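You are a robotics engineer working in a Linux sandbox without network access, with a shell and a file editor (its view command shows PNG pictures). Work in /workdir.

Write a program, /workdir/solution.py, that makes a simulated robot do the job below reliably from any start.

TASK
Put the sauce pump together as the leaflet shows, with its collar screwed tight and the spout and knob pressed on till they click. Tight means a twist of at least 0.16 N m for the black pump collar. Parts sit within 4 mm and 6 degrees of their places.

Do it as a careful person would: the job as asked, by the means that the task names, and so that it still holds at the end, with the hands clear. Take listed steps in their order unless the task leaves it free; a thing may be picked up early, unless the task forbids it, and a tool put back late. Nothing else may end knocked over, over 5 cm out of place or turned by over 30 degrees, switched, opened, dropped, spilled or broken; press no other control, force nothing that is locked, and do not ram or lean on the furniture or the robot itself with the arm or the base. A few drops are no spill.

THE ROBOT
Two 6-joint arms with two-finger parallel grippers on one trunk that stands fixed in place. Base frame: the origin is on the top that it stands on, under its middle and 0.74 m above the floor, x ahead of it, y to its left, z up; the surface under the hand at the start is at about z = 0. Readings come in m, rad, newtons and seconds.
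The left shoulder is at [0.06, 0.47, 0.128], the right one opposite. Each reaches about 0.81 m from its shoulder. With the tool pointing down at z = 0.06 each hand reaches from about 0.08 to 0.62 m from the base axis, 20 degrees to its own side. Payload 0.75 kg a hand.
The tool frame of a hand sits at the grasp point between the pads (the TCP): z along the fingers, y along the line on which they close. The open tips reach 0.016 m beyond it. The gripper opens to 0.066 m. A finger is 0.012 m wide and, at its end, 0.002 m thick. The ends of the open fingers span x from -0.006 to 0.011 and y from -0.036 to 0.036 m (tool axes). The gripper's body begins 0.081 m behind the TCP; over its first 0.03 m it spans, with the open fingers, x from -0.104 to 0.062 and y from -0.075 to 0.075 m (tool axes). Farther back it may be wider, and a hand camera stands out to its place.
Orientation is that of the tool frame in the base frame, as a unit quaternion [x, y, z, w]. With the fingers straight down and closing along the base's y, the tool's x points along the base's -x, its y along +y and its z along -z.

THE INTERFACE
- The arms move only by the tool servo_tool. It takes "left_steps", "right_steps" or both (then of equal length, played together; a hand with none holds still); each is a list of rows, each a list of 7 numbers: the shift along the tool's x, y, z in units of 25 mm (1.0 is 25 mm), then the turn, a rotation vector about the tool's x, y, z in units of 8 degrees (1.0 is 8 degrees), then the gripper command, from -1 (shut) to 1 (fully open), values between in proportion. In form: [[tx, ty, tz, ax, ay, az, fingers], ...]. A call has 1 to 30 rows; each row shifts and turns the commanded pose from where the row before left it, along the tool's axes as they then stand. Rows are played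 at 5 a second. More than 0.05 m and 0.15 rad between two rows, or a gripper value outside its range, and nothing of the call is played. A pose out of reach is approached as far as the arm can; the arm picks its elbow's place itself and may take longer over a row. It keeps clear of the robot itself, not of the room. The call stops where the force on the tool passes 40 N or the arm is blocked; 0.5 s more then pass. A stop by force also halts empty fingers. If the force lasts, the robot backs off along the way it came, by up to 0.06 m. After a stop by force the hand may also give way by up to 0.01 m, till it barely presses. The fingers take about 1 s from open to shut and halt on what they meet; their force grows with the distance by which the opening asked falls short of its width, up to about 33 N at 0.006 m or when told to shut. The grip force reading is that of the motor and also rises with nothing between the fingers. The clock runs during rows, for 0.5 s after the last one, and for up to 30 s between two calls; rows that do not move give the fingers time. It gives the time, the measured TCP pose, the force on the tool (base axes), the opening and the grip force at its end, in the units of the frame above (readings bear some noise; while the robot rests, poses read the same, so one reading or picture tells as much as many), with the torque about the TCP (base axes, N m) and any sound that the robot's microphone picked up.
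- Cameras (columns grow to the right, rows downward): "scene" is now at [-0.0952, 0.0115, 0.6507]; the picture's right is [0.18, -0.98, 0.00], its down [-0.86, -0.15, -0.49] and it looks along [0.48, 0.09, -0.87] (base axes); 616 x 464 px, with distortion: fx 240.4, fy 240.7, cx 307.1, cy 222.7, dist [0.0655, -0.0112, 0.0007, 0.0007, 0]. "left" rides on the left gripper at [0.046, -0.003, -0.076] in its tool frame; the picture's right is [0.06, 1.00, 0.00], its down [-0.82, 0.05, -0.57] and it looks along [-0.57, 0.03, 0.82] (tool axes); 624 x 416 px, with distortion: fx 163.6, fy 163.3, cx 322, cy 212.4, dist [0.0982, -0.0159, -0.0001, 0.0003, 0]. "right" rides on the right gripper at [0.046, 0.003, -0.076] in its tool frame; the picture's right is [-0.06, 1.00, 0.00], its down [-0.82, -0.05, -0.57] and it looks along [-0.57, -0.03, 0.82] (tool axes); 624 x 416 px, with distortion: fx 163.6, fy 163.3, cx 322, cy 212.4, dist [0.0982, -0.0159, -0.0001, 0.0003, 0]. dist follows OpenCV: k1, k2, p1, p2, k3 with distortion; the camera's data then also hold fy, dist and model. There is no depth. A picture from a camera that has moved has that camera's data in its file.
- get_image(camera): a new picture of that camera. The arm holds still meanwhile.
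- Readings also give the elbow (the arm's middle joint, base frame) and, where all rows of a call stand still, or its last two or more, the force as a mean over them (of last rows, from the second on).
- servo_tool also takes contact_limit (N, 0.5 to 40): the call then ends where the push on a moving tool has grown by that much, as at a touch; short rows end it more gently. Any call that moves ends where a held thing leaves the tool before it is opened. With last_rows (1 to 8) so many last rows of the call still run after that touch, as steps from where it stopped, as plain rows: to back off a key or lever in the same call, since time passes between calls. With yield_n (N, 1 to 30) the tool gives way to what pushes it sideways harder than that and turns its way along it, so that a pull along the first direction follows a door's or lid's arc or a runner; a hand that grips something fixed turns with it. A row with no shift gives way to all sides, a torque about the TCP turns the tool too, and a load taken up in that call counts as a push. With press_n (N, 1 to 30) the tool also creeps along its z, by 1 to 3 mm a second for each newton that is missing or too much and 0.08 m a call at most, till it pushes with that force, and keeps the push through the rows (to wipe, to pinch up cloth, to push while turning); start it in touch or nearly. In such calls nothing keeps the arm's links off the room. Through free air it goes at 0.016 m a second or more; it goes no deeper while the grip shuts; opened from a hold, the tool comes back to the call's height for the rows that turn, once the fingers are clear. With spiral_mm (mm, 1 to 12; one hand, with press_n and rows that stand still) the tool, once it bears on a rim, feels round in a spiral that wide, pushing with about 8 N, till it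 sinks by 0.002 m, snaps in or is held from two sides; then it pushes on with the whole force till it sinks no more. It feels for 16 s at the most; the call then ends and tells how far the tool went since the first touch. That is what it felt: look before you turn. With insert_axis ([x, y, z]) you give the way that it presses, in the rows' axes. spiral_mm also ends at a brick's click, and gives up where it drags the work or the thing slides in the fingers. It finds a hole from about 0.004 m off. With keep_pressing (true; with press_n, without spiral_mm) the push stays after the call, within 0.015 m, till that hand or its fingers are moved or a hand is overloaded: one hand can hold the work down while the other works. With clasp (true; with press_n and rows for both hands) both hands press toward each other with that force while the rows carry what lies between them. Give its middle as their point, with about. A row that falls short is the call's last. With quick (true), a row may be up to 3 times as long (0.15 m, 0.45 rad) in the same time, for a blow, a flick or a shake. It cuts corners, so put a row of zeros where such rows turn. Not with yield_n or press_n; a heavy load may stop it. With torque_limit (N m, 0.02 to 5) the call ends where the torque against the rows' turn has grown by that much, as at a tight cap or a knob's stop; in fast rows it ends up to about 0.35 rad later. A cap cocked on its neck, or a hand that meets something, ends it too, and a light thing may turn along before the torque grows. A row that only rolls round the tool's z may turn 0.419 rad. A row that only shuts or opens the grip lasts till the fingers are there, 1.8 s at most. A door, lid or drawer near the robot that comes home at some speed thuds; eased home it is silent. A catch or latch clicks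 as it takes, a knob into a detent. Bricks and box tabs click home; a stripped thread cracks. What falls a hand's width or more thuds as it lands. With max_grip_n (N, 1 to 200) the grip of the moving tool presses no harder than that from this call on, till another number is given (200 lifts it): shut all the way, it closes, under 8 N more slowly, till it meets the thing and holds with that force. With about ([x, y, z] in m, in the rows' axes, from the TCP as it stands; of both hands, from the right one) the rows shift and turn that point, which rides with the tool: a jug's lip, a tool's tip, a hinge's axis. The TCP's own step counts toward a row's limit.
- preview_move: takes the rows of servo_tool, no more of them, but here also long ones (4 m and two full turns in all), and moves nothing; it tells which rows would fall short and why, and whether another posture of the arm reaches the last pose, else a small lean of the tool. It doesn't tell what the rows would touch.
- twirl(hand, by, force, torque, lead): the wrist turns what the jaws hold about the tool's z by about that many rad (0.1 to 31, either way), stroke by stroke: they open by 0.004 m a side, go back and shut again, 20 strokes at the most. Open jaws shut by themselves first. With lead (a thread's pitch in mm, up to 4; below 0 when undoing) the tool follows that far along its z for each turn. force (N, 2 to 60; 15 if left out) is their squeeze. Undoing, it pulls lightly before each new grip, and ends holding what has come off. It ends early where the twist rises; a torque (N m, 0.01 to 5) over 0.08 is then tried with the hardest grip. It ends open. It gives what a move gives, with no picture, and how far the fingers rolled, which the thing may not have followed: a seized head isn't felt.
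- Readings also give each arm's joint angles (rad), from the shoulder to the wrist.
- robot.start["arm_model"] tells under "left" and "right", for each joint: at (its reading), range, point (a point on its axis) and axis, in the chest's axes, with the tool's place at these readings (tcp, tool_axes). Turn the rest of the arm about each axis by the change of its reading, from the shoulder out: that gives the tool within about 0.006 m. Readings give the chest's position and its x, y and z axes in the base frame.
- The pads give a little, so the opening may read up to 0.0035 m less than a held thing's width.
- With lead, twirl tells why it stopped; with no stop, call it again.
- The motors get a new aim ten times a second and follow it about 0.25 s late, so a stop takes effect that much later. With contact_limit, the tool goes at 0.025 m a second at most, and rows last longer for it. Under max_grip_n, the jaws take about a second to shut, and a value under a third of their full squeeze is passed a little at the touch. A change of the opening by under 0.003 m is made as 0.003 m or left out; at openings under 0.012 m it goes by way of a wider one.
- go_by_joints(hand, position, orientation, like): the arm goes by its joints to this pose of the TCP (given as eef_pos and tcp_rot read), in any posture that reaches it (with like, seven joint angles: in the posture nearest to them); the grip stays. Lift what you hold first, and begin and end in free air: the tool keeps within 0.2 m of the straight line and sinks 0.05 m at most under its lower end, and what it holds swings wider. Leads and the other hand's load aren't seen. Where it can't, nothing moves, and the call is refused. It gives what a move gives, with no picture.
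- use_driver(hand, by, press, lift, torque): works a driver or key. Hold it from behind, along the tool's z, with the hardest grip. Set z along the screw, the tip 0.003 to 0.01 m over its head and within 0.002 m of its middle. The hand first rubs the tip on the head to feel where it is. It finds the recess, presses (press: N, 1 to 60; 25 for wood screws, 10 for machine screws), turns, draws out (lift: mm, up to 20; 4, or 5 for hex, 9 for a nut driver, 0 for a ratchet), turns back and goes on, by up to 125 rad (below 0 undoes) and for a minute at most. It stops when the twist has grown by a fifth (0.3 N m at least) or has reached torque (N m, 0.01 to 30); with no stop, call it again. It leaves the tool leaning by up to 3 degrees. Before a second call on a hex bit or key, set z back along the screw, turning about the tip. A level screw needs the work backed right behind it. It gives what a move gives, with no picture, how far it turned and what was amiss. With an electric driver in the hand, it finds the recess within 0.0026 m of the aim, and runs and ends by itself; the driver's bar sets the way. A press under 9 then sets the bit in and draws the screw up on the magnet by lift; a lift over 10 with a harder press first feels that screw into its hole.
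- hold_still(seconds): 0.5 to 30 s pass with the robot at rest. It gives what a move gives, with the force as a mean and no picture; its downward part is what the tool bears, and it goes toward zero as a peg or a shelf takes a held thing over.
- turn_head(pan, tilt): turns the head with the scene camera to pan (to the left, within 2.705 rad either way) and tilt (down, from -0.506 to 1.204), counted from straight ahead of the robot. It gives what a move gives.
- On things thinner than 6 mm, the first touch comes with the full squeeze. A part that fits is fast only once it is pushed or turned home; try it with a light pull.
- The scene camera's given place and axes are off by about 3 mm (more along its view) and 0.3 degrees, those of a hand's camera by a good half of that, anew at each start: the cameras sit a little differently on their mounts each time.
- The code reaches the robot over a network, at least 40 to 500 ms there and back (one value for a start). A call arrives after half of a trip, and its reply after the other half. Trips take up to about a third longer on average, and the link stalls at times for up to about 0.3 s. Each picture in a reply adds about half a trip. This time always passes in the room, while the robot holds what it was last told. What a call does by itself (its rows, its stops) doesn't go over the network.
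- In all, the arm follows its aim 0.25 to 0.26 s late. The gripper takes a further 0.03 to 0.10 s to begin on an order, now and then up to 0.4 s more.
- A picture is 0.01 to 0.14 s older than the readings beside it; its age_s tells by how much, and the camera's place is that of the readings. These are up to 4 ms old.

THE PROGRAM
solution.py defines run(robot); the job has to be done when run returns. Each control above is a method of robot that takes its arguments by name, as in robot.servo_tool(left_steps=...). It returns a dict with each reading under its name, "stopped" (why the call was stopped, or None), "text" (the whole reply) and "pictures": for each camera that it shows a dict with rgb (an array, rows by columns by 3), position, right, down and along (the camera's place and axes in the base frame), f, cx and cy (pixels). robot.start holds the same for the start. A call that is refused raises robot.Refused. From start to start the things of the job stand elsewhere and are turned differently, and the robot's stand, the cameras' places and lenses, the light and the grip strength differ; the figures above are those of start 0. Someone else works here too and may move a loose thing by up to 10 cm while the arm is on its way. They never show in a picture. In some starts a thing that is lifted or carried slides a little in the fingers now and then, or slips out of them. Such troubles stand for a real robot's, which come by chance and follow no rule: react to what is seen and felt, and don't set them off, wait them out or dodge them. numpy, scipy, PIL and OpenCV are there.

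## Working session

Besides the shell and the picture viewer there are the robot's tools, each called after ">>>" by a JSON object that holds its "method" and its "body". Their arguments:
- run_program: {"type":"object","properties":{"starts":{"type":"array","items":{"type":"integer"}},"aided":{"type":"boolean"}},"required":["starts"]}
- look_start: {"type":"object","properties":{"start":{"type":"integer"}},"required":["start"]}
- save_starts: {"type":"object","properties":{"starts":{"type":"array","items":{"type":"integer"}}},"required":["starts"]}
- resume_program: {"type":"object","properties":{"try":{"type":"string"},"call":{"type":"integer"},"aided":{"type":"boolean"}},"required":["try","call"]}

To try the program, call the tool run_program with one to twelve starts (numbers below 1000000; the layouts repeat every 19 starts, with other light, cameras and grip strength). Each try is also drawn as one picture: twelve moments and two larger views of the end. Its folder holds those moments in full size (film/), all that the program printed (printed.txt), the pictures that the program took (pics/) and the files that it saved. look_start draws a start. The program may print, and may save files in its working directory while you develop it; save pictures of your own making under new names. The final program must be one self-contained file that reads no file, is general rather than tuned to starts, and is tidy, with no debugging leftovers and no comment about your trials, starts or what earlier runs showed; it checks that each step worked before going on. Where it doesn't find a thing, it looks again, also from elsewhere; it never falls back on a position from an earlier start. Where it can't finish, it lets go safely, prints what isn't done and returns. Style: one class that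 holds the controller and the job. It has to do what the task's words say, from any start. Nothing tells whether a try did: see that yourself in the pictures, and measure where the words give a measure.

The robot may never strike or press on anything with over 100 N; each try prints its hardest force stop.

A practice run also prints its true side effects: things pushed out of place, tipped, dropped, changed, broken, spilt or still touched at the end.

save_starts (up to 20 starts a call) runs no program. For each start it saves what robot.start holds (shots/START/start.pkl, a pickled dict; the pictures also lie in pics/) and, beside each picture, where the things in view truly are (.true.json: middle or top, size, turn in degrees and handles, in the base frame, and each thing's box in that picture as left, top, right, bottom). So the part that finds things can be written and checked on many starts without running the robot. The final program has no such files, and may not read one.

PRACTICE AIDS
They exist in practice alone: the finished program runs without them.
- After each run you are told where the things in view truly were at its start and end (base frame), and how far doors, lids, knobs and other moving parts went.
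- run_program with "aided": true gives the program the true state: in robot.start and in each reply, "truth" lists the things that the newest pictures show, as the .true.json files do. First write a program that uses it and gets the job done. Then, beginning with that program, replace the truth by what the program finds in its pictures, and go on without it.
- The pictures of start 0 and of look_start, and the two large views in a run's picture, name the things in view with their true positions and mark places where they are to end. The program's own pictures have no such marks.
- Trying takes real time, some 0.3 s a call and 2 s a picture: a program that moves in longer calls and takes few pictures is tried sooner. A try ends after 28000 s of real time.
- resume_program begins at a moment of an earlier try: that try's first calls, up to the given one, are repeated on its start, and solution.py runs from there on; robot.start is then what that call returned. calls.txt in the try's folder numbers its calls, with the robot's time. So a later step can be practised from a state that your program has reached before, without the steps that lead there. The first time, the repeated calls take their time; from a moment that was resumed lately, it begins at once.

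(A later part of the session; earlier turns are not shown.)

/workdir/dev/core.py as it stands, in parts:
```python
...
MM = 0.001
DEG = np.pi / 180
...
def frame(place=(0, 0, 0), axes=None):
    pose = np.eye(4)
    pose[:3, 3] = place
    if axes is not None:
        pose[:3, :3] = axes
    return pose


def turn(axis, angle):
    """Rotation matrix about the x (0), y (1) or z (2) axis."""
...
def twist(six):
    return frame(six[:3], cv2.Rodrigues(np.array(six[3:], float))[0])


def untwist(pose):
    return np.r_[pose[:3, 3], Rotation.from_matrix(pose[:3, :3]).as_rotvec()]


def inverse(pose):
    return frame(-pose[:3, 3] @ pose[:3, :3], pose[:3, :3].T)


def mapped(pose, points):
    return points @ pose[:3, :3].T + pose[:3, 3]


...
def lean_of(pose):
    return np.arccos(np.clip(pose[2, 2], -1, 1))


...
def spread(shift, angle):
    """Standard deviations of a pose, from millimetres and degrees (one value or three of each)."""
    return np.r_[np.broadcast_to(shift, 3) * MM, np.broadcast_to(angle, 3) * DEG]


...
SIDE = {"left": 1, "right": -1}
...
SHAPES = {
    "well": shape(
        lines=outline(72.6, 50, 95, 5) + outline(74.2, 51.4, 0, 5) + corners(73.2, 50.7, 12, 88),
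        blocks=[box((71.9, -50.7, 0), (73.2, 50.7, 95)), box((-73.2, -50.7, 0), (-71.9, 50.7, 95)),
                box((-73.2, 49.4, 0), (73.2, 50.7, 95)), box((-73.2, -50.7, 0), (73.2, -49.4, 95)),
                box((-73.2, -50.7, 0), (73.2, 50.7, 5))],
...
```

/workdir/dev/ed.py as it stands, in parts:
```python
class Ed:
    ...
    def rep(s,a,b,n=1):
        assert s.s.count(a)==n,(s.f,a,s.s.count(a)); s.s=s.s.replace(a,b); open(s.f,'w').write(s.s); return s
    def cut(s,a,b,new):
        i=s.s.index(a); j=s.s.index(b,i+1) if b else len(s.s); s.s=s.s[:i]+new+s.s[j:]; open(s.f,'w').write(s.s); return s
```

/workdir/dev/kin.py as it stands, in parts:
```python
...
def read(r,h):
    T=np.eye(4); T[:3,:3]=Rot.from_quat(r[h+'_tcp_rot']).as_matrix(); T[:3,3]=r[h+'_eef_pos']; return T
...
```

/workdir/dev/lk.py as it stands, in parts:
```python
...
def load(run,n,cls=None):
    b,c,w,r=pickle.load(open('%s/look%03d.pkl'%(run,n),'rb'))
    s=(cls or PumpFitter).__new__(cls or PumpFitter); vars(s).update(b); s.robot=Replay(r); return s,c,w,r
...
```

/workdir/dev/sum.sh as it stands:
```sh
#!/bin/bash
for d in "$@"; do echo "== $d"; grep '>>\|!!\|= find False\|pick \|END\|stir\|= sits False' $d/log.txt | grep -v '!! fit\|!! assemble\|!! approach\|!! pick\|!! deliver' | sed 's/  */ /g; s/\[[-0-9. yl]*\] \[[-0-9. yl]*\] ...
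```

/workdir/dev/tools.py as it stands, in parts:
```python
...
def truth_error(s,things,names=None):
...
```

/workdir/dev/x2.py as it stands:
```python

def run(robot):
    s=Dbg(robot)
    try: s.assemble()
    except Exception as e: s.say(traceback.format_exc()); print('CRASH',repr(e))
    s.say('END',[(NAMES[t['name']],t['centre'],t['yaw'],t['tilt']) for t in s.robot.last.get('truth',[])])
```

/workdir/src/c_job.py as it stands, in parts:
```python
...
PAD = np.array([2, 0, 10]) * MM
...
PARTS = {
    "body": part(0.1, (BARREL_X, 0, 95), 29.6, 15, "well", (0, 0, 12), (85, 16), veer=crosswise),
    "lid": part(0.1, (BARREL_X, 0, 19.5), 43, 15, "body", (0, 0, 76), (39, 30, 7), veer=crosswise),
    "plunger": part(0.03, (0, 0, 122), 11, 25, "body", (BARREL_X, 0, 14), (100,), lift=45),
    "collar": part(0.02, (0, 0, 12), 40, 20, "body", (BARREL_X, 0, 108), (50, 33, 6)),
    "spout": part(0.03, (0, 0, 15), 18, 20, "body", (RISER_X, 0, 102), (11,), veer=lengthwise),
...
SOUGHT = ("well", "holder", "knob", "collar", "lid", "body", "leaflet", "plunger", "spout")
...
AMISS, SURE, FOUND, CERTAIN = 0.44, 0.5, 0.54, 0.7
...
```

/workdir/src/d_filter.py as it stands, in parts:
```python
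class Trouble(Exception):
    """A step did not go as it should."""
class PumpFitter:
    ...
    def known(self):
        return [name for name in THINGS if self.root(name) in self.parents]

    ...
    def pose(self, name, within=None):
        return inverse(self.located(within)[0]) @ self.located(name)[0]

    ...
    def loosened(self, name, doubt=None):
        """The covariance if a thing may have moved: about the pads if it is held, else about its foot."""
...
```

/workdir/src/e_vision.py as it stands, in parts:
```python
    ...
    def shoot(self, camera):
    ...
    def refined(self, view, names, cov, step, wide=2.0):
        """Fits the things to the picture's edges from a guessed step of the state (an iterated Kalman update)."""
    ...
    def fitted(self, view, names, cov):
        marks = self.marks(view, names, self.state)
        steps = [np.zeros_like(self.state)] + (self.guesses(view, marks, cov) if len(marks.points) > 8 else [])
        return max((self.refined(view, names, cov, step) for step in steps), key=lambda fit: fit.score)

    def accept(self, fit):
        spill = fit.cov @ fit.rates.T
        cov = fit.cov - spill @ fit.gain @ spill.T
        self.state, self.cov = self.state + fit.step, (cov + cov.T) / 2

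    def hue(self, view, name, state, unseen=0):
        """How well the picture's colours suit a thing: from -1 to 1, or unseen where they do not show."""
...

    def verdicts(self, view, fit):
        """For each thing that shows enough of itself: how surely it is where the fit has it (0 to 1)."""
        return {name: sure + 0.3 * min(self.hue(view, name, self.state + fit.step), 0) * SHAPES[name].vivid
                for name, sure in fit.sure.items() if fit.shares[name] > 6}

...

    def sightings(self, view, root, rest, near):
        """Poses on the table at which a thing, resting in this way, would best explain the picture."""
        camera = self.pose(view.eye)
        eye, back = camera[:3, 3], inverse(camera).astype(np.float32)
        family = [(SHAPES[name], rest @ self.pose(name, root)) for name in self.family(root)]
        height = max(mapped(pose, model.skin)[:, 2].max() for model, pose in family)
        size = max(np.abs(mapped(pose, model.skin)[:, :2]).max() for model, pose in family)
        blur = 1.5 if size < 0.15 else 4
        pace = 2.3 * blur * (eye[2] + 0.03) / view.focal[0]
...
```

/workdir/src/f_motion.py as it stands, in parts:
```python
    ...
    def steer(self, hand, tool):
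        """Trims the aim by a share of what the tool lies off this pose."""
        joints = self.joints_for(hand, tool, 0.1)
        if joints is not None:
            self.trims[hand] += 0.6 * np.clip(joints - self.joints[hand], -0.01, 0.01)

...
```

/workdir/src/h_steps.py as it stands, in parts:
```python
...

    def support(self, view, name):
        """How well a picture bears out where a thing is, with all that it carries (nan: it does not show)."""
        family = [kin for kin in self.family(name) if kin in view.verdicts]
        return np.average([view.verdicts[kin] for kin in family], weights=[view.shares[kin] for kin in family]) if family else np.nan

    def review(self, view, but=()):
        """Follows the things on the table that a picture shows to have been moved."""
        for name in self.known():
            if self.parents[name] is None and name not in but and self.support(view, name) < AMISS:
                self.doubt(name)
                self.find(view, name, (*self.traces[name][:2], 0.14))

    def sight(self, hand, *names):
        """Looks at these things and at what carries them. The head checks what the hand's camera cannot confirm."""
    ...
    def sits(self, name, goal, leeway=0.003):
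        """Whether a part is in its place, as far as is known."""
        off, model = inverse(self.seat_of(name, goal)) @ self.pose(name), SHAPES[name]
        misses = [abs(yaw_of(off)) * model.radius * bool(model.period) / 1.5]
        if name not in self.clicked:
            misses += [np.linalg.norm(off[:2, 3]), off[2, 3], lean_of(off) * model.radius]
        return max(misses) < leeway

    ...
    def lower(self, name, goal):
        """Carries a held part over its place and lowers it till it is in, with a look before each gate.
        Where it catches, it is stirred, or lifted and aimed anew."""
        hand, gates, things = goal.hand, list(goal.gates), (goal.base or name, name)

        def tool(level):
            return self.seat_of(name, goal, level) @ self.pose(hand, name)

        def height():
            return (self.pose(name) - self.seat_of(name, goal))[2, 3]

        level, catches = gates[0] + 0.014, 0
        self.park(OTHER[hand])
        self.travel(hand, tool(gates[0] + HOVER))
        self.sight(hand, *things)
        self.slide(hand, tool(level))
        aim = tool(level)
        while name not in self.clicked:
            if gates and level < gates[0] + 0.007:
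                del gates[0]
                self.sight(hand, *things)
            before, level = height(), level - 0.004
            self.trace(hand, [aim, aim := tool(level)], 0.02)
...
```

```bash
cd /workdir && grep -n "lower body" -A60 /tmp/smoke9/log.txt | cut -c1-150 | head -70;  grep -n "lower plunger" -A60 /tmp/smoke0/log.txt | cut -c1-150 | head -70
```

```text
73: 25     0     lower body {cost=0.00284 hand=right}
74- 25     0      park left
75- 25     0      travel right [104.3 -278.4 223.3 y89 l165.0]
76- 26     0       glide right z 222.6 err [ 0.6 -0.2 -0.7] 0.1 F [0 0 0] w 29.6 T -0.00
77- 27     0      glide right z 217.3 err [-0.4  0.7  0. ] 0.0 F [0 0 0] w 29.6 T -0.00
78- 28     0      push  right z 213.3 err [-1.3  0.5 -0. ] 0.1 F [0 0 0] w 29.6 T -0.00
79- 29     0      push  right z 209.6 err [-0.7  1.   0.3] 0.1 F [0 0 0] w 29.6 T -0.00
80- 30     0      push  right z 204.0 err [ 1.1 -0.9 -1.4] 0.1 F [0 0 0] w 29.6 T -0.00
81- 31     0      push  right z 201.6 err [-0.1 -0.7  0.3] 0.1 F [0 0 0] w 29.6 T -0.00
82- 32     0      push  right z 198.9 err [ 0.3 -0.   1.6] 0.2 F [0 0 0] w 29.6 T -0.00
83- 33     0      push  right z 194.6 err [-0.3 -0.1  1.3] 0.1 F [0 0 0] w 29.6 T -0.00
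84- 34     0      push  right z 189.1 err [-0.6 -0.1 -0.2] 0.1 F [0 0 0] w 29.6 T -0.00
85- 35     0      push  right z 186.5 err [1.  0.1 1.2] 0.1 F [0 0 0] w 29.6 T -0.00
86- 36     0      push  right z 180.7 err [ 0.2  0.1 -0.6] 0.1 F [0 0 0] w 29.6 T -0.00
87- 37     0      push  right z 178.1 err [0.1 0.5 0.8] 0.0 F [0 0 0] w 29.6 T -0.00
88- 38     0      push  right z 173.4 err [-0.2 -0.3  0.1] 0.2 F [0 0 0] w 29.6 T -0.00
89- 39     0      push  right z 170.9 err [-0.4  0.2  1.6] 0.1 F [0 0 0] w 29.6 T -0.00
90- 40     0      push  right z 165.0 err [ 1.1  0.3 -0.3] 0.1 F [0 0 0] w 29.6 T -0.00
91- 41     0      push  right z 162.2 err [-0.6  0.3  0.9] 0.1 F [0 0 0] w 29.6 T -0.00
92- 42     0      push  right z 156.8 err [-1.4 -0.7 -0.5] 0.2 F [0 0 0] w 29.6 T -0.00
93- 43     0      push  right z 154.1 err [0.4 0.2 0.8] 0.1 F [0 0 0] w 29.6 T -0.00
94- 44     0      push  right z 150.8 err [0.6 0.4 1.5] 0.1 F [0 0 0] w 29.6 T -0.00
95- 45     0      push  right z 145.2 err [-0.3 -0.6 -0.1] 0.1 F [0 0 0] w 29.6 T -0.00
96- 46     0      push  right z 141.4 err [-0.1 -0.1  0.1] 0.1 F [0 0 0] w 29.6 T -0.00
97- 47     0      push  right z 137.1 err [ 1.8  0.6 -0.2] 0.0 F [0 0 0] w 29.6 T -0.00
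98- 48     0      push  right z 132.9 err [-0.9 -0.1 -0.4] 0.2 F [0 0 0] w 29.6 T -0.00
99- 49     0      push  right z 129.5 err [-0.6 -0.4  0.2] 0.1 F [0 0 0] w 29.6 T -0.00
100- 50     0      push  right z 125.3 err [ 0.5 -0.9 -0. ] 0.1 F [0 0 0] w 29.6 T -0.00
101- 51     0      push  right z 121.3 err [-1.2  1.6  0. ] 0.1 F [0 0 0] w 29.6 T -0.00
102- 52     0      push  right z 118.6 err [1.  0.6 1.2] 0.2 F [0 0 2] w 29.6 T -0.00
103- 53     0      push  right z 118.7 err [0.9 3.1 5.3] 0.9 F [ 0  0 13] w 29.6 T -0.00
104- 53     0      sits body {cost=0.00284 hand=right}
105- 53     0      = sits False 0.0s
106- 54     0      push  right z 130.4 err [ 0.3 -0.2  1.9] 0.1 F [0 0 0] w 29.6 T -0.00
107- 55     0      push  right z 125.8 err [ 0.4 -1.9  1.3] 0.4 F [0 0 0] w 29.6 T -0.00
108- 56     0      push  right z 119.6 err [ 0.1 -0.6 -0.9] 0.3 F [0 0 0] w 29.6 T -0.00
109- 57     0      push  right z 118.4 err [-0.   0.9  1.8] 0.3 F [0 0 6] w 29.6 T -0.00
110- 58     0      push  right z 118.6 err [0.1 3.1 5.9] 1.0 F [ 0  0 17] w 29.6 T -0.00
111- 58     0      sits body {cost=0.00284 hand=right}
112- 58     0      = sits False 0.0s
113- 59     0      push  right z 130.3 err [0.4 0.3 1.8] 0.3 F [0 0 0] w 29.6 T -0.00
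114- 60     0      push  right z 125.1 err [ 0.1 -1.8  0.7] 0.6 F [0 0 0] w 29.6 T -0.00
115- 61     0      push  right z 119.4 err [ 1.  -0.5 -1. ] 0.4 F [0 0 0] w 29.6 T -0.00
116- 62     0      push  right z 118.3 err [-0.   1.9  1.9] 0.4 F [0 0 9] w 29.6 T -0.00
117- 63     0      push  right z 118.6 err [0.2 4.  6. ] 1.0 F [ 0  0 19] w 29.6 T -0.00
118- 63     0      sits body {cost=0.00284 hand=right}
119- 63     0      = sits False 0.0s
120- 64     0      push  right z 131.1 err [ 0.6 -1.5  2.6] 0.3 F [0 0 0] w 29.6 T -0.00
121- 65     0      push  right z 124.6 err [-0.2 -3.6  0.1] 0.6 F [0 0 0] w 29.6 T -0.00
122- 66     0      push  right z 121.6 err [-0.2 -2.   1.1] 0.4 F [0 0 0] w 29.6 T -0.00
123- 67     0      push  right z 118.4 err [0.3 0.2 1.9] 0.1 F [0 0 3] w 29.6 T -0.00
124- 68     0      push  right z 118.5 err [1.  4.2 5.8] 1.4 F [ 0  0 18] w 29.6 T -0.00
125- 68     0      sits body {cost=0.00284 hand=right}
126- 68     0      = sits False 0.0s
127- 69     0      push  right z 129.8 err [0.1 0.6 1.4] 0.2 F [0 0 0] w 29.6 T -0.00
128- 70     0      push  right z 123.6 err [-0.5 -1.4 -0.7] 0.5 F [0 0 0] w 29.6 T -0.00
129- 71     0      push  right z 120.0 err [ 0.5 -0.3 -0.4] 0.2 F [0 0 0] w 29.6 T -0.00
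130- 72     0      push  right z 118.4 err [-0.3  1.1  1.9] 0.4 F [0 0 6] w 29.6 T -0.00
131- 73     0      push  right z 118.4 err [0.7 4.2 5.9] 1.1 F [ 0  0 15] w 29.6 T -0.00
132- 73     0      sits body {cost=0.00284 hand=right}
133- 73     0      = sits False 0.0s
--
186: 84     0     lower body {cost=0.00284 hand=right}
187- 84     0      park left
188- 84     0      travel right [104.3 -278.4 223.3 y89 l165.0]
189- 85     0       glide right z 225.2 err [ 0.5 -2.1  1.9] 0.4 F [0 0 0] w 29.6 T -0.00
190- 86     0      glide right z 215.7 err [-1.3 -0.3 -1.6] 0.3 F [0 0 0] w 29.6 T -0.00
191- 87     0      push  right z 213.9 err [ 0.2 -0.1  0.6] 0.1 F [0 0 0] w 29.6 T -0.00
192- 88     0      push  right z 209.7 err [ 0.2 -0.2  0.4] 0.0 F [0 0 0] w 29.6 T -0.00
193- 89     0      push  right z 205.2 err [ 0.3 -0.3 -0.1] 0.1 F [0 0 0] w 29.6 T -0.00
225:114     0     lower plunger {cost=0.000541 hand=right}
226-114     0      park left
227-114     0      travel right [316.1 -26.5 277.4 y58 l157.6]
228-115     0       glide right z 273.9 err [-0.8  1.6 -3.5] 0.3 F [0 0 0] w 11.0 T -0.00
229-116     0      glide right z 272.0 err [0.6 0.2 0.6] 0.1 F [0 0 0] w 11.0 T -0.00
230-117     0      push  right z 268.1 err [ 0.4 -0.2  0.7] 0.1 F [0 0 0] w 11.0 T -0.00
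231-118     0      push  right z 263.2 err [ 0.6 -0.8 -0.2] 0.1 F [0 0 0] w 11.0 T -0.00
232-119     0      push  right z 260.9 err [0.1 0.4 1.5] 0.1 F [0 0 0] w 11.0 T -0.00
233-120     0      push  right z 255.3 err [-0.  -0.4 -0.1] 0.1 F [0 0 0] w 11.0 T -0.00
234-121     0      push  right z 251.6 err [-0.2 -0.2  0.2] 0.0 F [0 0 0] w 11.0 T -0.00
235-122     0      push  right z 247.4 err [-0.9  0.7  0. ] 0.1 F [0 0 0] w 11.0 T -0.00
236-123     0      push  right z 243.9 err [ 0.4 -0.8  0.5] 0.1 F [0 0 0] w 11.0 T -0.00
237-124     0      push  right z 241.2 err [0.4 0.2 1.8] 0.2 F [0 0 0] w 11.0 T -0.00
238-125     0      push  right z 235.6 err [ 0.1 -0.2  0.1] 0.1 F [0 0 0] w 11.0 T -0.00
239-126     0      push  right z 231.4 err [0.3 0.2 0. ] 0.0 F [0 0 0] w 11.0 T -0.00
240-127     0      push  right z 229.0 err [0.3 0.4 1.6] 0.1 F [0 0 0] w 11.0 T -0.00
241-128     0      push  right z 223.3 err [-0.7  0.3 -0.1] 0.2 F [0 0 0] w 11.0 T -0.00
242-129     0      push  right z 218.9 err [-0.4 -0.4 -0.5] 0.1 F [0 0 0] w 11.0 T -0.00
243-130     0      push  right z 216.4 err [ 0.6 -0.6  1. ] 0.1 F [0 0 0] w 11.0 T -0.00
244-131     0      push  right z 213.7 err [ 0.4 -0.3  2.3] 0.1 F [0 0 0] w 11.0 T -0.00
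245-132     0      push  right z 210.6 err [0.4 0.3 3.2] 0.2 F [0 0 0] w 11.0 T -0.00
246-133     0      push  right z 204.0 err [-0.9  0.2  0.5] 0.1 F [0 0 0] w 11.0 T -0.00
247-134     0      push  right z 200.0 err [-0.8  0.1  0.6] 0.1 F [0 0 0] w 11.0 T -0.00
248-135     0      push  right z 195.9 err [ 0.5 -0.7  0.5] 0.0 F [0 0 0] w 11.0 T -0.00
249-136     0      push  right z 190.9 err [ 0.  -0.3 -0.5] 0.0 F [0 0 0] w 11.0 T -0.00
250-137     0      push  right z 188.3 err [0.3 0.2 0.8] 0.0 F [0 0 0] w 11.0 T -0.00
251-138     0      push  right z 182.9 err [ 1.   0.5 -0.5] 0.0 F [0 0 0] w 11.0 T -0.00
252-139     0      push  right z 177.6 err [-1.4  0.2 -1.8] 0.3 F [0 0 0] w 11.0 T -0.00
253-140     0      push  right z 177.1 err [-0.   1.3  1.8] 0.2 F [0 0 0] w 11.0 T -0.00
254-141     0      push  right z 169.9 err [-0.  -1.5 -1.5] 0.3 F [0 0 0] w 11.0 T -0.00
255-142     0      push  right z 169.6 err [0.9 0.3 2.2] 0.2 F [0 0 0] w 11.0 T -0.00
256-143     0      push  right z 166.2 err [ 0.7 -0.1  2.8] 0.1 F [0 0 0] w 11.0 T -0.00
257-144     0      push  right z 160.8 err [0.2 0.4 1.4] 0.1 F [0 0 0] w 11.0 T -0.00
258-145     0      push  right z 157.5 err [0.4 1.  2.1] 0.5 F [0 0 5] w 11.0 T -0.00
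259-146     0      push  right z 157.3 err [1.1 2.3 6. ] 1.0 F [ 0  0 11] w 11.0 T -0.00
260-146     0      sits plunger {cost=0.000541 hand=right}
261-146     0      = sits False 0.0s
262-147     0      push  right z 165.4 err [-0.1 -0.2 -2.1] 0.5 F [0 0 0] w 11.0 T -0.00
263-148     0      push  right z 162.0 err [-0.7 -0.6 -1.5] 0.5 F [0 0 0] w 11.0 T -0.00
264-149     0      push  right z 158.5 err [ 0.3 -0.6 -0.9] 0.1 F [0 0 0] w 11.0 T -0.00
265-150     0      push  right z 157.5 err [-0.1  0.9  2.1] 0.3 F [0 0 4] w 11.0 T -0.00
266-151     0      push  right z 157.5 err [0.7 2.2 6.2] 0.8 F [ 0  0 10] w 11.0 T -0.00
267-151     0      sits plunger {cost=0.000541 hand=right}
268-151     0      = sits False 0.0s
269-152     0      push  right z 165.9 err [ 0.1 -0.7 -1.7] 0.7 F [0 0 0] w 11.0 T -0.00
270-153     0      push  right z 164.4 err [ 0.1 -0.6  0.8] 0.6 F [0 0 0] w 11.0 T -0.00
271-154     0      push  right z 157.8 err [-0.5 -1.6 -1.9] 0.5 F [0 0 1] w 11.0 T -0.00
272-155     0      push  right z 157.6 err [0.5 0.5 2. ] 0.3 F [0 0 4] w 11.0 T -0.00
273-156     0      push  right z 157.4 err [0.3 1.9 5.9] 0.7 F [0 0 9] w 11.0 T -0.00
274-156     0      sits plunger {cost=0.000541 hand=right}
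275-156     0      = sits False 0.0s
276-157     0      push  right z 166.6 err [-1.1 -1.1 -0.9] 0.6 F [0 0 0] w 11.0 T -0.00
277-158     0      push  right z 164.3 err [-0.6 -1.6  0.8] 0.5 F [0 0 0] w 11.0 T -0.00
278-159     0      push  right z 162.0 err [-0.3 -0.9  2.5] 0.1 F [0 0 0] w 11.0 T -0.00
279-160     0      push  right z 157.6 err [-0.5  0.4  2.2] 0.0 F [0 0 0] w 11.0 T -0.00
280-161     0      push  right z 157.6 err [1.8 2.  6.3] 0.9 F [0 0 6] w 11.0 T -0.00
281-161     0      sits plunger {cost=0.000541 hand=right}
282-161     0      = sits False 0.0s
283-162     0      push  right z 165.6 err [ 0.3 -0.3 -2.1] 0.5 F [0 0 0] w 11.0 T -0.00
284-163     0      push  right z 163.7 err [-0.6  0.1  0. ] 0.4 F [0 0 0] w 11.0 T -0.00
285-164     0      push  right z 159.0 err [ 0.6 -0.9 -0.7] 0.2 F [0 0 0] w 11.0 T -0.00
--
318:177     0     lower plunger {cost=0.000541 hand=right}
319-177     0      park left
320-177     0      travel right [316.1 -26.5 277.4 y58 l157.6]
321-178     0       glide right z 278.6 err [-0.9 -0.2  1.1] 0.4 F [0 0 0] w 11.0 T -0.00
322-179     0      glide right z 268.6 err [ 0.1 -0.2 -2.8] 0.4 F [0 0 0] w 11.0 T -0.00
323-180     0      push  right z 266.8 err [ 0.5 -0.3 -0.6] 0.1 F [0 0 0] w 11.0 T -0.00
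324-181     0      push  right z 263.3 err [ 0.2 -0.7 -0.1] 0.1 F [0 0 0] w 11.0 T -0.00
325-182     0      push  right z 258.8 err [-0.6  0.2 -0.6] 0.0 F [0 0 0] w 11.0 T -0.00
```

```bash
cd /workdir && python3 - <<'E'
exec(open('dev/ed.py').read())
e=Ed('src/h_steps.py')
e.rep("misses += [np.linalg.norm(off[:2, 3]), off[2, 3], lean_of(off) * model.radius]","misses += [np.linalg.norm(off[:2, 3]) / 2, off[2, 3], lean_of(off) * model.radius]")
e=Ed('src/f_motion.py')
e.rep("self.trims[hand] += 0.6 * np.clip","self.trims[hand] += 0.45 * np.clip")
e=Ed('src/e_vision.py')
e.cut("    def verdicts(self","    def sightings",'''    def judged(self, view, fit):
        """Adds to a fit, for each thing that shows enough of itself, how surely it is there (0 to 1)."""
        fit.verdicts = {name: sure + 0.3 * min(self.hue(view, name, self.state + fit.step), 0) * SHAPES[name].vivid
                        for name, sure in fit.sure.items() if fit.shares[name] > 6}
        return fit

    def support(self, fit, name):
        """How well a fit bears out where a thing is, with all that it carries (nan: it does not show)."""
        family = [kin for kin in self.family(name) if kin in fit.verdicts]
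        return np.average([fit.verdicts[kin] for kin in family], weights=[fit.shares[kin] for kin in family]) if family else np.nan

    def refitted(self, view, fit, name):
        """The fit, or a clearly better one in which this thing has moved. A held part may have swung between the pads."""
        start = anchor = self.anchors[name]
        for swing in SWINGS if self.parents[name] in SIDE else [0]:
            if not swing or self.support(fit, name) < CERTAIN + 0.04:
                self.anchors[name] = frame(PAD, turn(1, swing)) @ frame(-PAD) @ start
                other = self.judged(view, self.fitted(view, self.known(), self.loosened(name)))
                if (other.score > fit.score + 2 + 0.04 * sum(other.shares[kin] for kin in self.family(name))
                        and not self.support(other, name) < self.support(fit, name) + 0.03):
                    fit, anchor = other, self.anchors[name]
        self.anchors[name] = anchor
        return fit

    def look(self, camera, *watched):
        """Takes a picture and learns from it; watched things are also sought a little way off."""
        view = self.shoot(camera)
        names, view.verdicts = self.known(), {}
        if not names:
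            return view
        fit = self.judged(view, self.fitted(view, names, self.cov))
        for name in watched:
            if name in names:
                fit = self.refitted(view, fit, name)
        view.verdicts, view.shares = fit.verdicts, fit.shares
        trusted = [name for name in names if view.verdicts.get(name, 0) > SURE]
        for name in trusted:
            self.merits[name] = max(self.merits[name], view.verdicts[name])
        if trusted:
            self.accept(self.refined(view, trusted, fit.cov, fit.step))
        return view

''')
e=Ed('src/h_steps.py')
e.cut("    def support(self","    def review","")
e=Ed('src/c_job.py')
e.rep("NUDGE = ","SWINGS = np.array([0, 17, -17, 34, -34, 51, -51]) * DEG\nNUDGE = ")
E
dev/build.sh dev/tools.py dev/dbg.py dev/x2.py
cat > dev/sl.py <<'E'
"""slide test: perturb the held part's estimate, see whether look recovers it. usage: sl.py N seed"""
exec(open('/workdir/dev/lk.py').read())
import os
os.chdir('/workdir')
def cases():
    out=[]
    for run in sorted(glob.glob('runs/01[4-9]_*')+glob.glob('runs/02*')):
        log=open(run+'/log.txt').read().split('\n') if os.path.exists(run+'/log.txt') else []
        seen={}
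        for l in log:
            if ' in hand ' in l:
                n=int(l.split()[0]); name=l.split('in hand ')[1].split()[0]
                if os.path.exists('%s/look%03d.pkl'%(run,n)): seen.setdefault(name,[]).append(n)
        for name,ns in seen.items(): out+=[(run,n,name) for n in ns[:4]]
    return out
def fix(s):
    for k,v in dict(merits=dict.fromkeys(SOUGHT,.8),done=set(),clicked=set(),traces={}).items(): vars(s).setdefault(k,v)
    return s
def one(a):
    (run,n,name),seed=a; rng=np.random.default_rng(seed)
    try: s,c,w,r=load(run,n)
    except Exception as e: return None
    fix(s)
    if c=='scene' or s.parents[name]!=c: return None
    v=s.look(c); ref=s.pose(name,c); v0=v.verdicts.get(name,0); e=truth_error(s,r.get('truth',[]))
    if name in e and np.abs(e[name][:3]).max()>5: return None
    s,c,w,r=load(run,n); fix(s); big=rng.random()<.4
    k=2 if big else 1
    d=twist(np.r_[rng.uniform(-1,1,3)*[4,0,6]*k*MM,rng.uniform(-1,1,3)*[2,(10,40)[big],5*k]*DEG])
    s.anchors[name]=frame(PAD)@d@frame(-PAD)@s.anchors[name]
    t=time.process_time(); v=s.look(c,name); P=s.pose(name,c); sk=SHAPES[name].skin
    def miss(P):
        if SHAPES[name].period: return np.linalg.norm(mapped(P,sk)-mapped(ref,sk),axis=1).max()
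        ax=np.array([[0,0,0],[0,0,sk[:,2].max()]]); return np.linalg.norm(mapped(P,ax)-mapped(ref,ax),axis=1).max()
    return run,n,name,big,np.round(untwist(d)/spread(1,1)),'miss %.1f'%(miss(P)/MM),'v0 %.2f v %.2f'%(v0,v.verdicts.get(name,0)),'%.0fs'%(time.process_time()-t),miss(P)/MM,v0,v.verdicts.get(name,0)
if __name__=='__main__':
    from multiprocessing import Pool
    C=cases(); rng=np.random.default_rng(int(sys.argv[2])); jobs=[(C[i],i) for i in rng.permutation(len(C))[:int(sys.argv[1])]]
    with Pool(2) as p: R=[r for r in p.imap(one,jobs) if r]
    for name in PARTS:
        X=[r for r in R if r[2]==name]
        print(name,len(X),'small ok %d/%d'%(sum(r[8]<2.5 for r in X if not r[3]),sum(not r[3] for r in X)),'big ok %d/%d'%(sum(r[8]<2.5 for r in X if r[3]),sum(r[3] for r in X)),'v0',np.round(np.percentile([r[9] for r in X],[0,25,50]),2) if X else '')
        for r in X:
            if r[8]>=2.5: print('   ',*r[:8])
E
export OMP_NUM_THREADS=1; time python3 dev/sl.py 200 0
```

```text
body 36 small ok 27/28 big ok 6/8 v0 [0.78 0.82 0.84]
    runs/014_start10 34 body True [ -3.   0. -10.   0.  18.  -6.] miss 3.6 v0 0.87 v 0.75 1s
    runs/014_start4 35 body True [ -8.  -0.  -3.  -2. -25.  10.] miss 3.7 v0 0.88 v 0.81 1s
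    runs/018_start9 47 body False [-3. -0. -1.  1. -1. -5.] miss 3.5 v0 0.81 v 0.81 0s
lid 36 small ok 24/24 big ok 12/12 v0 [0.74 0.79 0.81]
plunger 15 small ok 2/6 big ok 1/9 v0 [0.74 0.78 0.82]
    runs/014_start10 134 plunger True [ -0.   0. -11.  -1.  34.  -9.] miss 24.8 v0 0.84 v 0.82 1s
    runs/014_start4 130 plunger True [ 6. -0.  4. -0. 23.  8.] miss 59.1 v0 0.77 v 0.77 0s
    runs/014_start10 101 plunger False [-2.  0. -4.  0. -7.  2.] miss 16.6 v0 0.80 v 0.72 2s
    runs/016_start2 132 plunger True [-0. -0. -1.  2. 23. -5.] miss 51.9 v0 0.83 v 0.69 1s
    runs/014_start10 97 plunger True [ 8. -0.  7.  1. -9. -1.] miss 2.9 v0 0.87 v 0.86 1s
    runs/014_start10 99 plunger False [-2.  0.  3.  1.  8.  4.] miss 7.1 v0 0.80 v 0.83 1s
    runs/016_start1 98 plunger True [-8. -0. 12.  1.  4.  9.] miss 14.2 v0 0.75 v 0.72 2s
    runs/016_start1 126 plunger True [ 4.  0.  5. -0. 40. 10.] miss 51.7 v0 0.75 v 0.76 1s
    runs/014_start4 98 plunger True [ 1. -0. -4.  1. 38.  9.] miss 4.9 v0 0.82 v 0.81 1s
    runs/016_start1 94 plunger True [  6.  -0.  -7.   1. -29.  -4.] miss 2.9 v0 0.83 v 0.83 1s
    runs/016_start1 96 plunger False [ 3. -0. -1. -1. -7. -5.] miss 4.5 v0 0.74 v 0.72 2s
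    runs/014_start4 100 plunger False [ 1.  0. -3.  0. -3.  3.] miss 4.2 v0 0.81 v 0.83 0s
collar 16 small ok 11/11 big ok 2/5 v0 [0.83 0.86 0.87]
    runs/016_start2 150 collar True [  3.   0.   5.   1. -30.  -7.] miss 6.8 v0 0.88 v 0.79 1s
    runs/014_start4 149 collar True [ -1.   0.  11.  -2. -40.  -1.] miss 13.9 v0 0.83 v 0.75 1s
    runs/014_start10 147 collar True [  7.  -0.  -8.  -1. -22.   3.] miss 7.9 v0 0.88 v 0.80 1s
spout 11 small ok 8/10 big ok 0/1 v0 [0.67 0.74 0.82]
    runs/014_start4 284 spout False [ 0. -0. -2.  0.  6. -3.] miss 2.7 v0 0.83 v 0.81 0s
    runs/014_start10 309 spout False [ -1.  -0.  -2.   0. -10.   4.] miss 6.1 v0 0.81 v 0.84 0s
    runs/014_start10 313 spout True [  3.  -0. -10.   2.   5.   3.] miss 21.7 v0 0.85 v 0.76 1s
knob 13 small ok 8/8 big ok 3/5 v0 [0.68 0.75 0.78]
    runs/016_start1 327 knob True [  0.   0.   3.  -1. -36.   0.] miss 18.2 v0 0.75 v 0.67 2s
    runs/016_start1 325 knob True [ 4. -0. 11.  1. -3. -6.] miss 16.3 v0 0.68 v 0.63 2s
real	1m14.301s
user	2m24.008s
sys	0m2.263s
```

```bash
cd /workdir && python3 - <<'E'
exec(open('dev/ed.py').read())
e=Ed('src/h_steps.py')
e.rep('''        hand, gates, things = goal.hand, list(goal.gates), (goal.base or name, name)
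''','''        hand, gates, planned = goal.hand, list(goal.gates), self.pose(name, goal.hand)

        def check():
            self.sight(hand, goal.base or name, name)
            if np.linalg.norm(untwist(inverse(planned) @ self.pose(name, hand)) / spread(8, 8)) > 1:
                raise Trouble(f"the {name} has slid in the fingers")
''')
e.rep("self.sight(hand, *things)","check()",2)
E
dev/build.sh dev/tools.py dev/dbg.py dev/x2.py; python3 dev/smoke.py 0 9 7 3
```

```text
(0, 314, 82, '13s', 'lat', array([0.7, 1.4, 4.9]), 'F', 29, 'stirs', 0)
(9, 354, 103, '22s', 'lat', array([0.8, 1.5, 5. ]), 'F', 25, 'stirs', 0)
(7, 326, 91, '19s', 'lat', array([0.7, 1.4, 4. ]), 'F', 23, 'stirs', 0)
(3, 308, 81, '14s', 'lat', array([0.6, 1.2, 4.5]), 'F', 22, 'stirs', 0)
The pump is assembled.
The pump is assembled.
The pump is assembled.
The pump is assembled.
```

>>> {"method": "run_program", "body": {"starts": [38,40,41,47,48,45], "aided": true}}

```text
start 38: the program ran to its end; ended at 832 s after 405 calls; force stops 0; side effects: none; picture: runs/019_start38/film.png
truly, at the start (base frame, m): steel sauce well middle [0.333, -0.055, 0.048], turned -63.0 degrees; pump body middle [0.161, -0.003, 0.057], turned -69.0 degrees; pump lid middle [0.41, 0.203, 0.012], turned -144.0 degrees; pump plunger middle [0.469, -0.223, 0.078], turned -85.0 degrees; black pump collar middle [0.475, 0.015, 0.01], turned 88.0 degrees; pump spout middle [0.476, -0.31, 0.05], turned -85.0 degrees; red pump knob middle [0.322, -0.214, 0.014], turned 143.0 degrees; pump parts holder middle [0.471, -0.253, 0.026], turned -85.0 degrees; leaflet middle [0.638, -0.052, 0.133], turned -92.0 degrees
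truly, at the end (base frame, m): steel sauce well middle [0.333, -0.054, 0.048], turned -63.0 degrees; pump body middle [0.334, -0.052, 0.069], turned -63.0 degrees; pump lid middle [0.334, -0.053, 0.1], turned -63.0 degrees; pump plunger middle [0.319, -0.025, 0.098], turned -59.0 degrees; black pump collar middle [0.319, -0.025, 0.122], turned 72.0 degrees; pump spout middle [0.364, -0.113, 0.128], turned -64.0 degrees; red pump knob middle [0.319, -0.025, 0.172], turned 115.0 degrees
The pump is assembled.

start 40: the program ran to its end; ended at 1022 s after 486 calls; force stops 0; side effects: none; picture: runs/019_start40/film.png
truly, at the start (base frame, m): steel sauce well middle [0.362, 0.013, 0.048], turned -162.0 degrees; pump body middle [0.381, 0.271, 0.057], turned -13.0 degrees; pump lid middle [0.126, 0.048, 0.012], turned 92.0 degrees; pump plunger middle [0.379, -0.189, 0.078], turned -116.0 degrees; black pump collar middle [0.213, -0.196, 0.01], turned 39.0 degrees; pump spout middle [0.34, -0.268, 0.05], turned -116.0 degrees; red pump knob middle [0.127, -0.121, 0.014], turned 91.0 degrees; leaflet middle [0.588, -0.015, 0.133], turned -95.0 degrees; pump parts holder middle [0.365, -0.216, 0.026], turned -116.0 degrees
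truly, at the end (base frame, m): steel sauce well middle [0.363, 0.014, 0.048], turned -162.0 degrees; pump body middle [0.364, 0.014, 0.069], turned 18.0 degrees; pump lid middle [0.364, 0.014, 0.1], turned 18.0 degrees; pump plunger middle [0.335, 0.005, 0.098], turned -110.0 degrees; black pump collar middle [0.335, 0.005, 0.122], turned 34.0 degrees; pump spout middle [0.429, 0.035, 0.128], turned 17.0 degrees; red pump knob middle [0.334, 0.005, 0.172], turned 130.0 degrees; pump parts holder middle [0.364, -0.217, 0.026], turned -116.0 degrees
Setback: the lid has slid in the fingers
The pump is assembled.

start 41: the program ran to its end; ended at 758 s after 327 calls; force stops 0; side effects: none; picture: runs/019_start41/film.png
truly, at the start (base frame, m): steel sauce well middle [0.284, 0.057, 0.048], turned -83.0 degrees; pump body middle [0.404, 0.372, 0.057], turned -62.0 degrees; pump lid middle [0.208, 0.291, 0.012], turned -151.0 degrees; pump plunger middle [0.297, -0.089, 0.078], turned -106.0 degrees; black pump collar middle [0.175, 0.162, 0.01], turned -103.0 degrees; pump spout middle [0.274, -0.173, 0.05], turned -106.0 degrees; red pump knob middle [0.099, 0.052, 0.014], turned 150.0 degrees; pump parts holder middle [0.289, -0.118, 0.026], turned -106.0 degrees
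truly, at the end (base frame, m): steel sauce well middle [0.284, 0.057, 0.048], turned -83.0 degrees; pump body middle [0.284, 0.057, 0.069], turned -84.0 degrees; pump lid middle [0.283, 0.258, 0.012], turned -138.0 degrees; pump plunger middle [0.297, -0.089, 0.078], turned -106.0 degrees; black pump collar middle [0.175, 0.162, 0.01], turned -103.0 degrees; pump spout middle [0.274, -0.173, 0.05], turned -106.0 degrees; red pump knob middle [0.099, 0.052, 0.014], turned 150.0 degrees
Setback: the lid has slipped out of the fingers
Setback: the lid has slid in the fingers
Setback: the lid does not go into its place
Setback: the lid does not go into its place
Setback: the lid does not go into its place
Setback: the lid does not go into its place
Setback: the lid does not go into its place
Not done: lid, plunger, collar, tightening, spout, knob

start 47: the program ran to its end; ended at 248 s after 88 calls; force stops 0; side effects: none; picture: runs/019_start47/film.png
truly, at the start (base frame, m): steel sauce well middle [0.069, -0.277, 0.048], turned -1.0 degrees; pump body middle [-0.05, -0.223, 0.057], turned -98.0 degrees; pump lid middle [0.323, -0.109, 0.012], turned 78.0 degrees; pump plunger middle [0.127, 0.171, 0.078], turned 72.0 degrees; black pump collar middle [0.026, 0.162, 0.01], turned -154.0 degrees; pump spout middle [0.155, 0.254, 0.05], turned 72.0 degrees; red pump knob middle [0.207, -0.025, 0.014], turned 32.0 degrees; pump parts holder middle [0.137, 0.199, 0.026], turned 72.0 degrees
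truly, at the end (base frame, m): steel sauce well middle [0.069, -0.277, 0.048], turned -1.0 degrees; pump body middle [0.069, -0.277, 0.069], turned 179.0 degrees; pump lid middle [0.323, -0.109, 0.012], turned 78.0 degrees; pump plunger middle [0.127, 0.171, 0.078], turned 72.0 degrees; black pump collar middle [0.026, 0.162, 0.01], turned -154.0 degrees; pump spout middle [0.155, 0.254, 0.05], turned 72.0 degrees; red pump knob middle [0.207, -0.025, 0.014], turned 32.0 degrees; pump parts holder middle [0.137, 0.199, 0.026], turned 72.0 degrees
Setback: neither hand can take the lid to its place
Setback: neither hand can take the lid to its place
Setback: neither hand can take the lid to its place
Setback: neither hand can take the lid to its place
Setback: neither hand can take the lid to its place
Setback: neither hand can take the lid to its place
Setback: neither hand can take the lid to its place
Not done: lid, plunger, collar, tightening, spout, knob

start 48: the program ran to its end; ended at 809 s after 429 calls; force stops 0; side effects: none; picture: runs/019_start48/film.png
truly, at the start (base frame, m): steel sauce well middle [0.434, 0.018, 0.048], turned -151.0 degrees; pump body middle [0.25, 0.077, 0.057], turned 55.0 degrees; pump lid middle [0.404, 0.236, 0.012], turned -14.0 degrees; pump plunger middle [0.436, -0.138, 0.078], turned -69.0 degrees; black pump collar middle [0.297, -0.022, 0.01], turned -122.0 degrees; pump spout middle [0.468, -0.219, 0.05], turned -69.0 degrees; red pump knob middle [0.414, -0.32, 0.014], turned 160.0 degrees; pump parts holder middle [0.447, -0.166, 0.026], turned -69.0 degrees; leaflet middle [0.647, 0.057, 0.133], turned -88.0 degrees
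truly, at the end (base frame, m): steel sauce well middle [0.434, 0.018, 0.048], turned -152.0 degrees; pump body middle [0.435, 0.019, 0.069], turned 27.0 degrees; pump lid middle [0.434, 0.019, 0.1], turned 27.0 degrees; pump plunger middle [0.407, 0.005, 0.098], turned -63.0 degrees; black pump collar middle [0.407, 0.005, 0.122], turned -127.0 degrees; pump spout middle [0.496, 0.049, 0.128], turned 26.0 degrees; red pump knob middle [0.407, 0.005, 0.172], turned 173.0 degrees
The pump is assembled.

start 45: the program ran to its end; ended at 800 s after 436 calls; force stops 0; side effects: none; picture: runs/019_start45/film.png
truly, at the start (base frame, m): steel sauce well middle [0.385, -0.052, 0.048], turned -90.0 degrees; pump body middle [0.372, 0.228, 0.057], turned 61.0 degrees; pump lid middle [0.199, 0.21, 0.012], turned 129.0 degrees; pump plunger middle [0.424, -0.227, 0.078], turned -68.0 degrees; black pump collar middle [0.208, -0.185, 0.01], turned 14.0 degrees; pump spout middle [0.456, -0.308, 0.05], turned -68.0 degrees; red pump knob middle [0.249, -0.103, 0.014], turned -169.0 degrees; pump parts holder middle [0.435, -0.255, 0.026], turned -68.0 degrees; leaflet middle [0.605, 0.025, 0.133], turned -90.0 degrees
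truly, at the end (base frame, m): steel sauce well middle [0.385, -0.052, 0.048], turned -90.0 degrees; pump body middle [0.387, -0.051, 0.069], turned -90.0 degrees; pump lid middle [0.386, -0.052, 0.1], turned -91.0 degrees; pump plunger middle [0.387, -0.02, 0.098], turned -44.0 degrees; black pump collar middle [0.387, -0.02, 0.122], turned 19.0 degrees; pump spout middle [0.387, -0.119, 0.128], turned -90.0 degrees; red pump knob middle [0.387, -0.02, 0.172], turned -176.0 degrees; pump parts holder middle [0.434, -0.255, 0.026], turned -69.0 degrees
Setback: the spout has slid in the fingers
The pump is assembled.
```

```bash
cd /workdir; dev/sum.sh runs/019_*
```

```text
== runs/019_start38
 22 64 pick body {cost=0.061 hand=right tilt=15 heading=90}
 68 147 = sits False 0.0s
 69 147 pick lid {cost=0.4065 hand=left tilt=15 heading=60}
101 209 = sits False 0.0s
102 213 stir left  0.0025 0.02618
112 232 pick plunger {cost=0.006457 hand=right tilt=22.5 heading=120}
167 331 pick collar {cost=0.03589 hand=left tilt=22.5 heading=285}
331 682 pick spout {cost=0.1012 hand=right tilt=15 heading=165}
351 719 = sits False 0.0s
352 722 stir right  0.0025 0.02618
364 750 >> heard: snap
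370 760 pick knob {cost=0.08909 hand=right tilt=22.5 heading=105}
399 815 >> heard: snap
405 832 END [('well', [0.333, -0.054, 0.048], -63.0, 0), ('body', [0.334, -0.052, 0.069], -63.0, 0), ('lid', [0.334, -0.053, 0.1], -63.0, 0), ('plunge
== runs/019_start40
 24 66 pick body {cost=0.05489 hand=left tilt=15 heading=270}
 71 148 pick lid {cost=0.1769 hand=right tilt=15 heading=90}
106 216 = sits False 0.0s
107 219 stir right  0.0025 0.02618
116 255 = sits False 0.0s
119 260 !! lower Trouble('the lid has slid in the fingers')
143 296 = sits False 0.0s
144 299 stir right  0.0025 0.02618
157 334 pick plunger {cost=0.008108 hand=right tilt=22.5 heading=150}
207 421 pick collar {cost=0.03291 hand=right tilt=15 heading=75}
379 777 pick spout {cost=0.1703 hand=right tilt=22.5 heading=15}
382 790 = find False 0.0s
404 830 = sits False 0.0s
405 836 stir right  0.0025 0.02618
419 881 >> heard: snap
425 890 pick knob {cost=0.008675 hand=left tilt=22.5 heading=285}
447 942 = sits False 0.0s
448 946 stir left  0.0025 0
457 961 = sits False 0.0s
465 976 = sits False 0.0s
466 978 stir left  0.0035 0
480 1006 >> heard: snap
486 1022 END [('well', [0.363, 0.014, 0.048], -162.0, 0), ('body', [0.364, 0.014, 0.069], 18.0, 0), ('lid', [0.364, 0.014, 0.1], 18.0, 0), ('plunger',
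== runs/019_start41
 24 59 pick body {cost=0.09216 hand=left tilt=15 heading=90}
 72 134 = sits False 0.0s
 73 134 pick lid {cost=0.08662 hand=left tilt=15 heading=90}
 82 152 >> servo_tool stopped in row 6 (left hand): the held thing left the tool; the commanded pose is now the measured one stopped in row 6 (left ha
 82 152 !! raise_hand Trouble('the lid has slipped out of the fingers')
 88 162 pick lid {cost=0.09163 hand=left tilt=15 heading=90}
101 184 !! lower Trouble('the lid has slid in the fingers')
111 198 = sits False 0.0s
112 201 stir left  0.0025 0.02618
117 214 = sits False 0.0s
120 219 = sits False 0.0s
121 221 stir left  0.0035 0.02618
130 256 = sits False 0.0s
133 261 = sits False 0.0s
134 264 stir left  0.0045 0.02618
141 288 = sits False 0.0s
144 292 = sits False 0.0s
144 292 !! lower Trouble('the lid does not go into its place')
151 301 = sits False 0.0s
152 304 stir left  0.0025 0.02618
161 338 = sits False 0.0s
164 342 = sits False 0.0s
165 345 stir left  0.0035 0.02618
174 380 = sits False 0.0s
177 384 = sits False 0.0s
178 386 stir left  0.0045 0.02618
185 411 = sits False 0.0s
188 415 = sits False 0.0s
188 415 !! lower Trouble('the lid does not go into its place')
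195 423 = sits False 0.0s
196 426 stir left  0.0025 0.02618
205 460 = sits False 0.0s
208 464 = sits False 0.0s
209 467 stir left  0.0035 0.02618
218 502 = sits False 0.0s
221 506 = sits False 0.0s
222 508 stir left  0.0045 0.02618
227 522 = sits False 0.0s
230 526 = sits False 0.0s
230 526 !! lower Trouble('the lid does not go into its place')
237 534 = sits False 0.0s
238 537 stir left  0.0025 0.02618
243 550 = sits False 0.0s
246 554 = sits False 0.0s
247 556 stir left  0.0035 0.02618
252 570 = sits False 0.0s
255 574 = sits False 0.0s
256 576 stir left  0.0045 0.02618
265 611 = sits False 0.0s
268 616 = sits False 0.0s
268 616 !! lower Trouble('the lid does not go into its place')
275 624 = sits False 0.0s
276 626 stir left  0.0025 0.02618
281 639 = sits False 0.0s
284 643 = sits False 0.0s
285 646 stir left  0.0035 0.02618
294 681 = sits False 0.0s
297 685 = sits False 0.0s
298 688 stir left  0.0045 0.02618
307 723 = sits False 0.0s
310 727 = sits False 0.0s
310 727 !! lower Trouble('the lid does not go into its place')
327 758 END [('well', [0.284, 0.057, 0.048], -83.0, 0), ('body', [0.284, 0.057, 0.069], -84.0, 0), ('lid', [0.283, 0.258, 0.012], -138.0, 0), ('plunge
== runs/019_start45
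 22 65 pick body {cost=0.9561 hand=left tilt=22.5 heading=45}
 69 142 = sits False 0.0s
 70 142 pick lid {cost=0.2967 hand=left tilt=22.5 heading=75}
108 203 pick plunger {cost=0.02453 hand=right tilt=22.5 heading=105}
158 283 pick collar {cost=0.02944 hand=right tilt=15 heading=90}
338 612 pick spout {cost=0.1092 hand=right tilt=15 heading=165}
358 646 = sits False 0.0s
359 650 stir right  0.0025 0.02618
367 671 = sits False 0.0s
370 676 !! lower Trouble('the spout has slid in the fingers')
382 694 = sits False 0.0s
383 697 stir right  0.0025 0.02618
394 720 >> heard: snap
400 729 pick knob {cost=0.03885 hand=left tilt=22.5 heading=315}
430 784 >> heard: snap
436 800 END [('well', [0.385, -0.052, 0.048], -90.0, 0), ('body', [0.387, -0.051, 0.069], -90.0, 0), ('lid', [0.386, -0.052, 0.1], -91.0, 0), ('plunge
== runs/019_start47
 6 8 = find False 0.7s
 8 22 = find False 0.6s
 10 24 = find False 0.6s
 12 28 = find False 0.6s
 14 33 = find False 0.5s
 16 39 = find False 0.5s
 19 46 = find False 0.7s
 21 52 = find False 0.8s
 23 57 = find False 0.7s
 26 65 = find False 0.7s
 28 71 = find False 0.9s
 32 82 pick body {cost=0.08614 hand=right tilt=7.5 heading=270}
 79 167 = sits False 0.0s
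 88 248 END [('well', [0.069, -0.277, 0.048], -1.0, 0), ('body', [0.069, -0.277, 0.069], 179.0, 0), ('lid', [0.323, -0.109, 0.012], 78.0, 0), ('plunge
== runs/019_start48
 24 61 pick body {cost=0.08827 hand=left tilt=22.5 heading=270}
 71 136 pick lid {cost=0.07532 hand=left tilt=15 heading=270}
108 197 pick plunger {cost=0.1003 hand=right tilt=30 heading=120}
159 284 pick collar {cost=0.03504 hand=right tilt=22.5 heading=60}
358 670 pick spout {cost=0.5268 hand=right tilt=30 heading=15}
389 730 >> heard: snap
395 740 pick knob {cost=0.09656 hand=right tilt=22.5 heading=75}
423 792 >> heard: snap
429 809 END [('well', [0.434, 0.018, 0.048], -152.0, 0), ('body', [0.435, 0.019, 0.069], 27.0, 0), ('lid', [0.434, 0.019, 0.1], 27.0, 0), ('plunger', 
```

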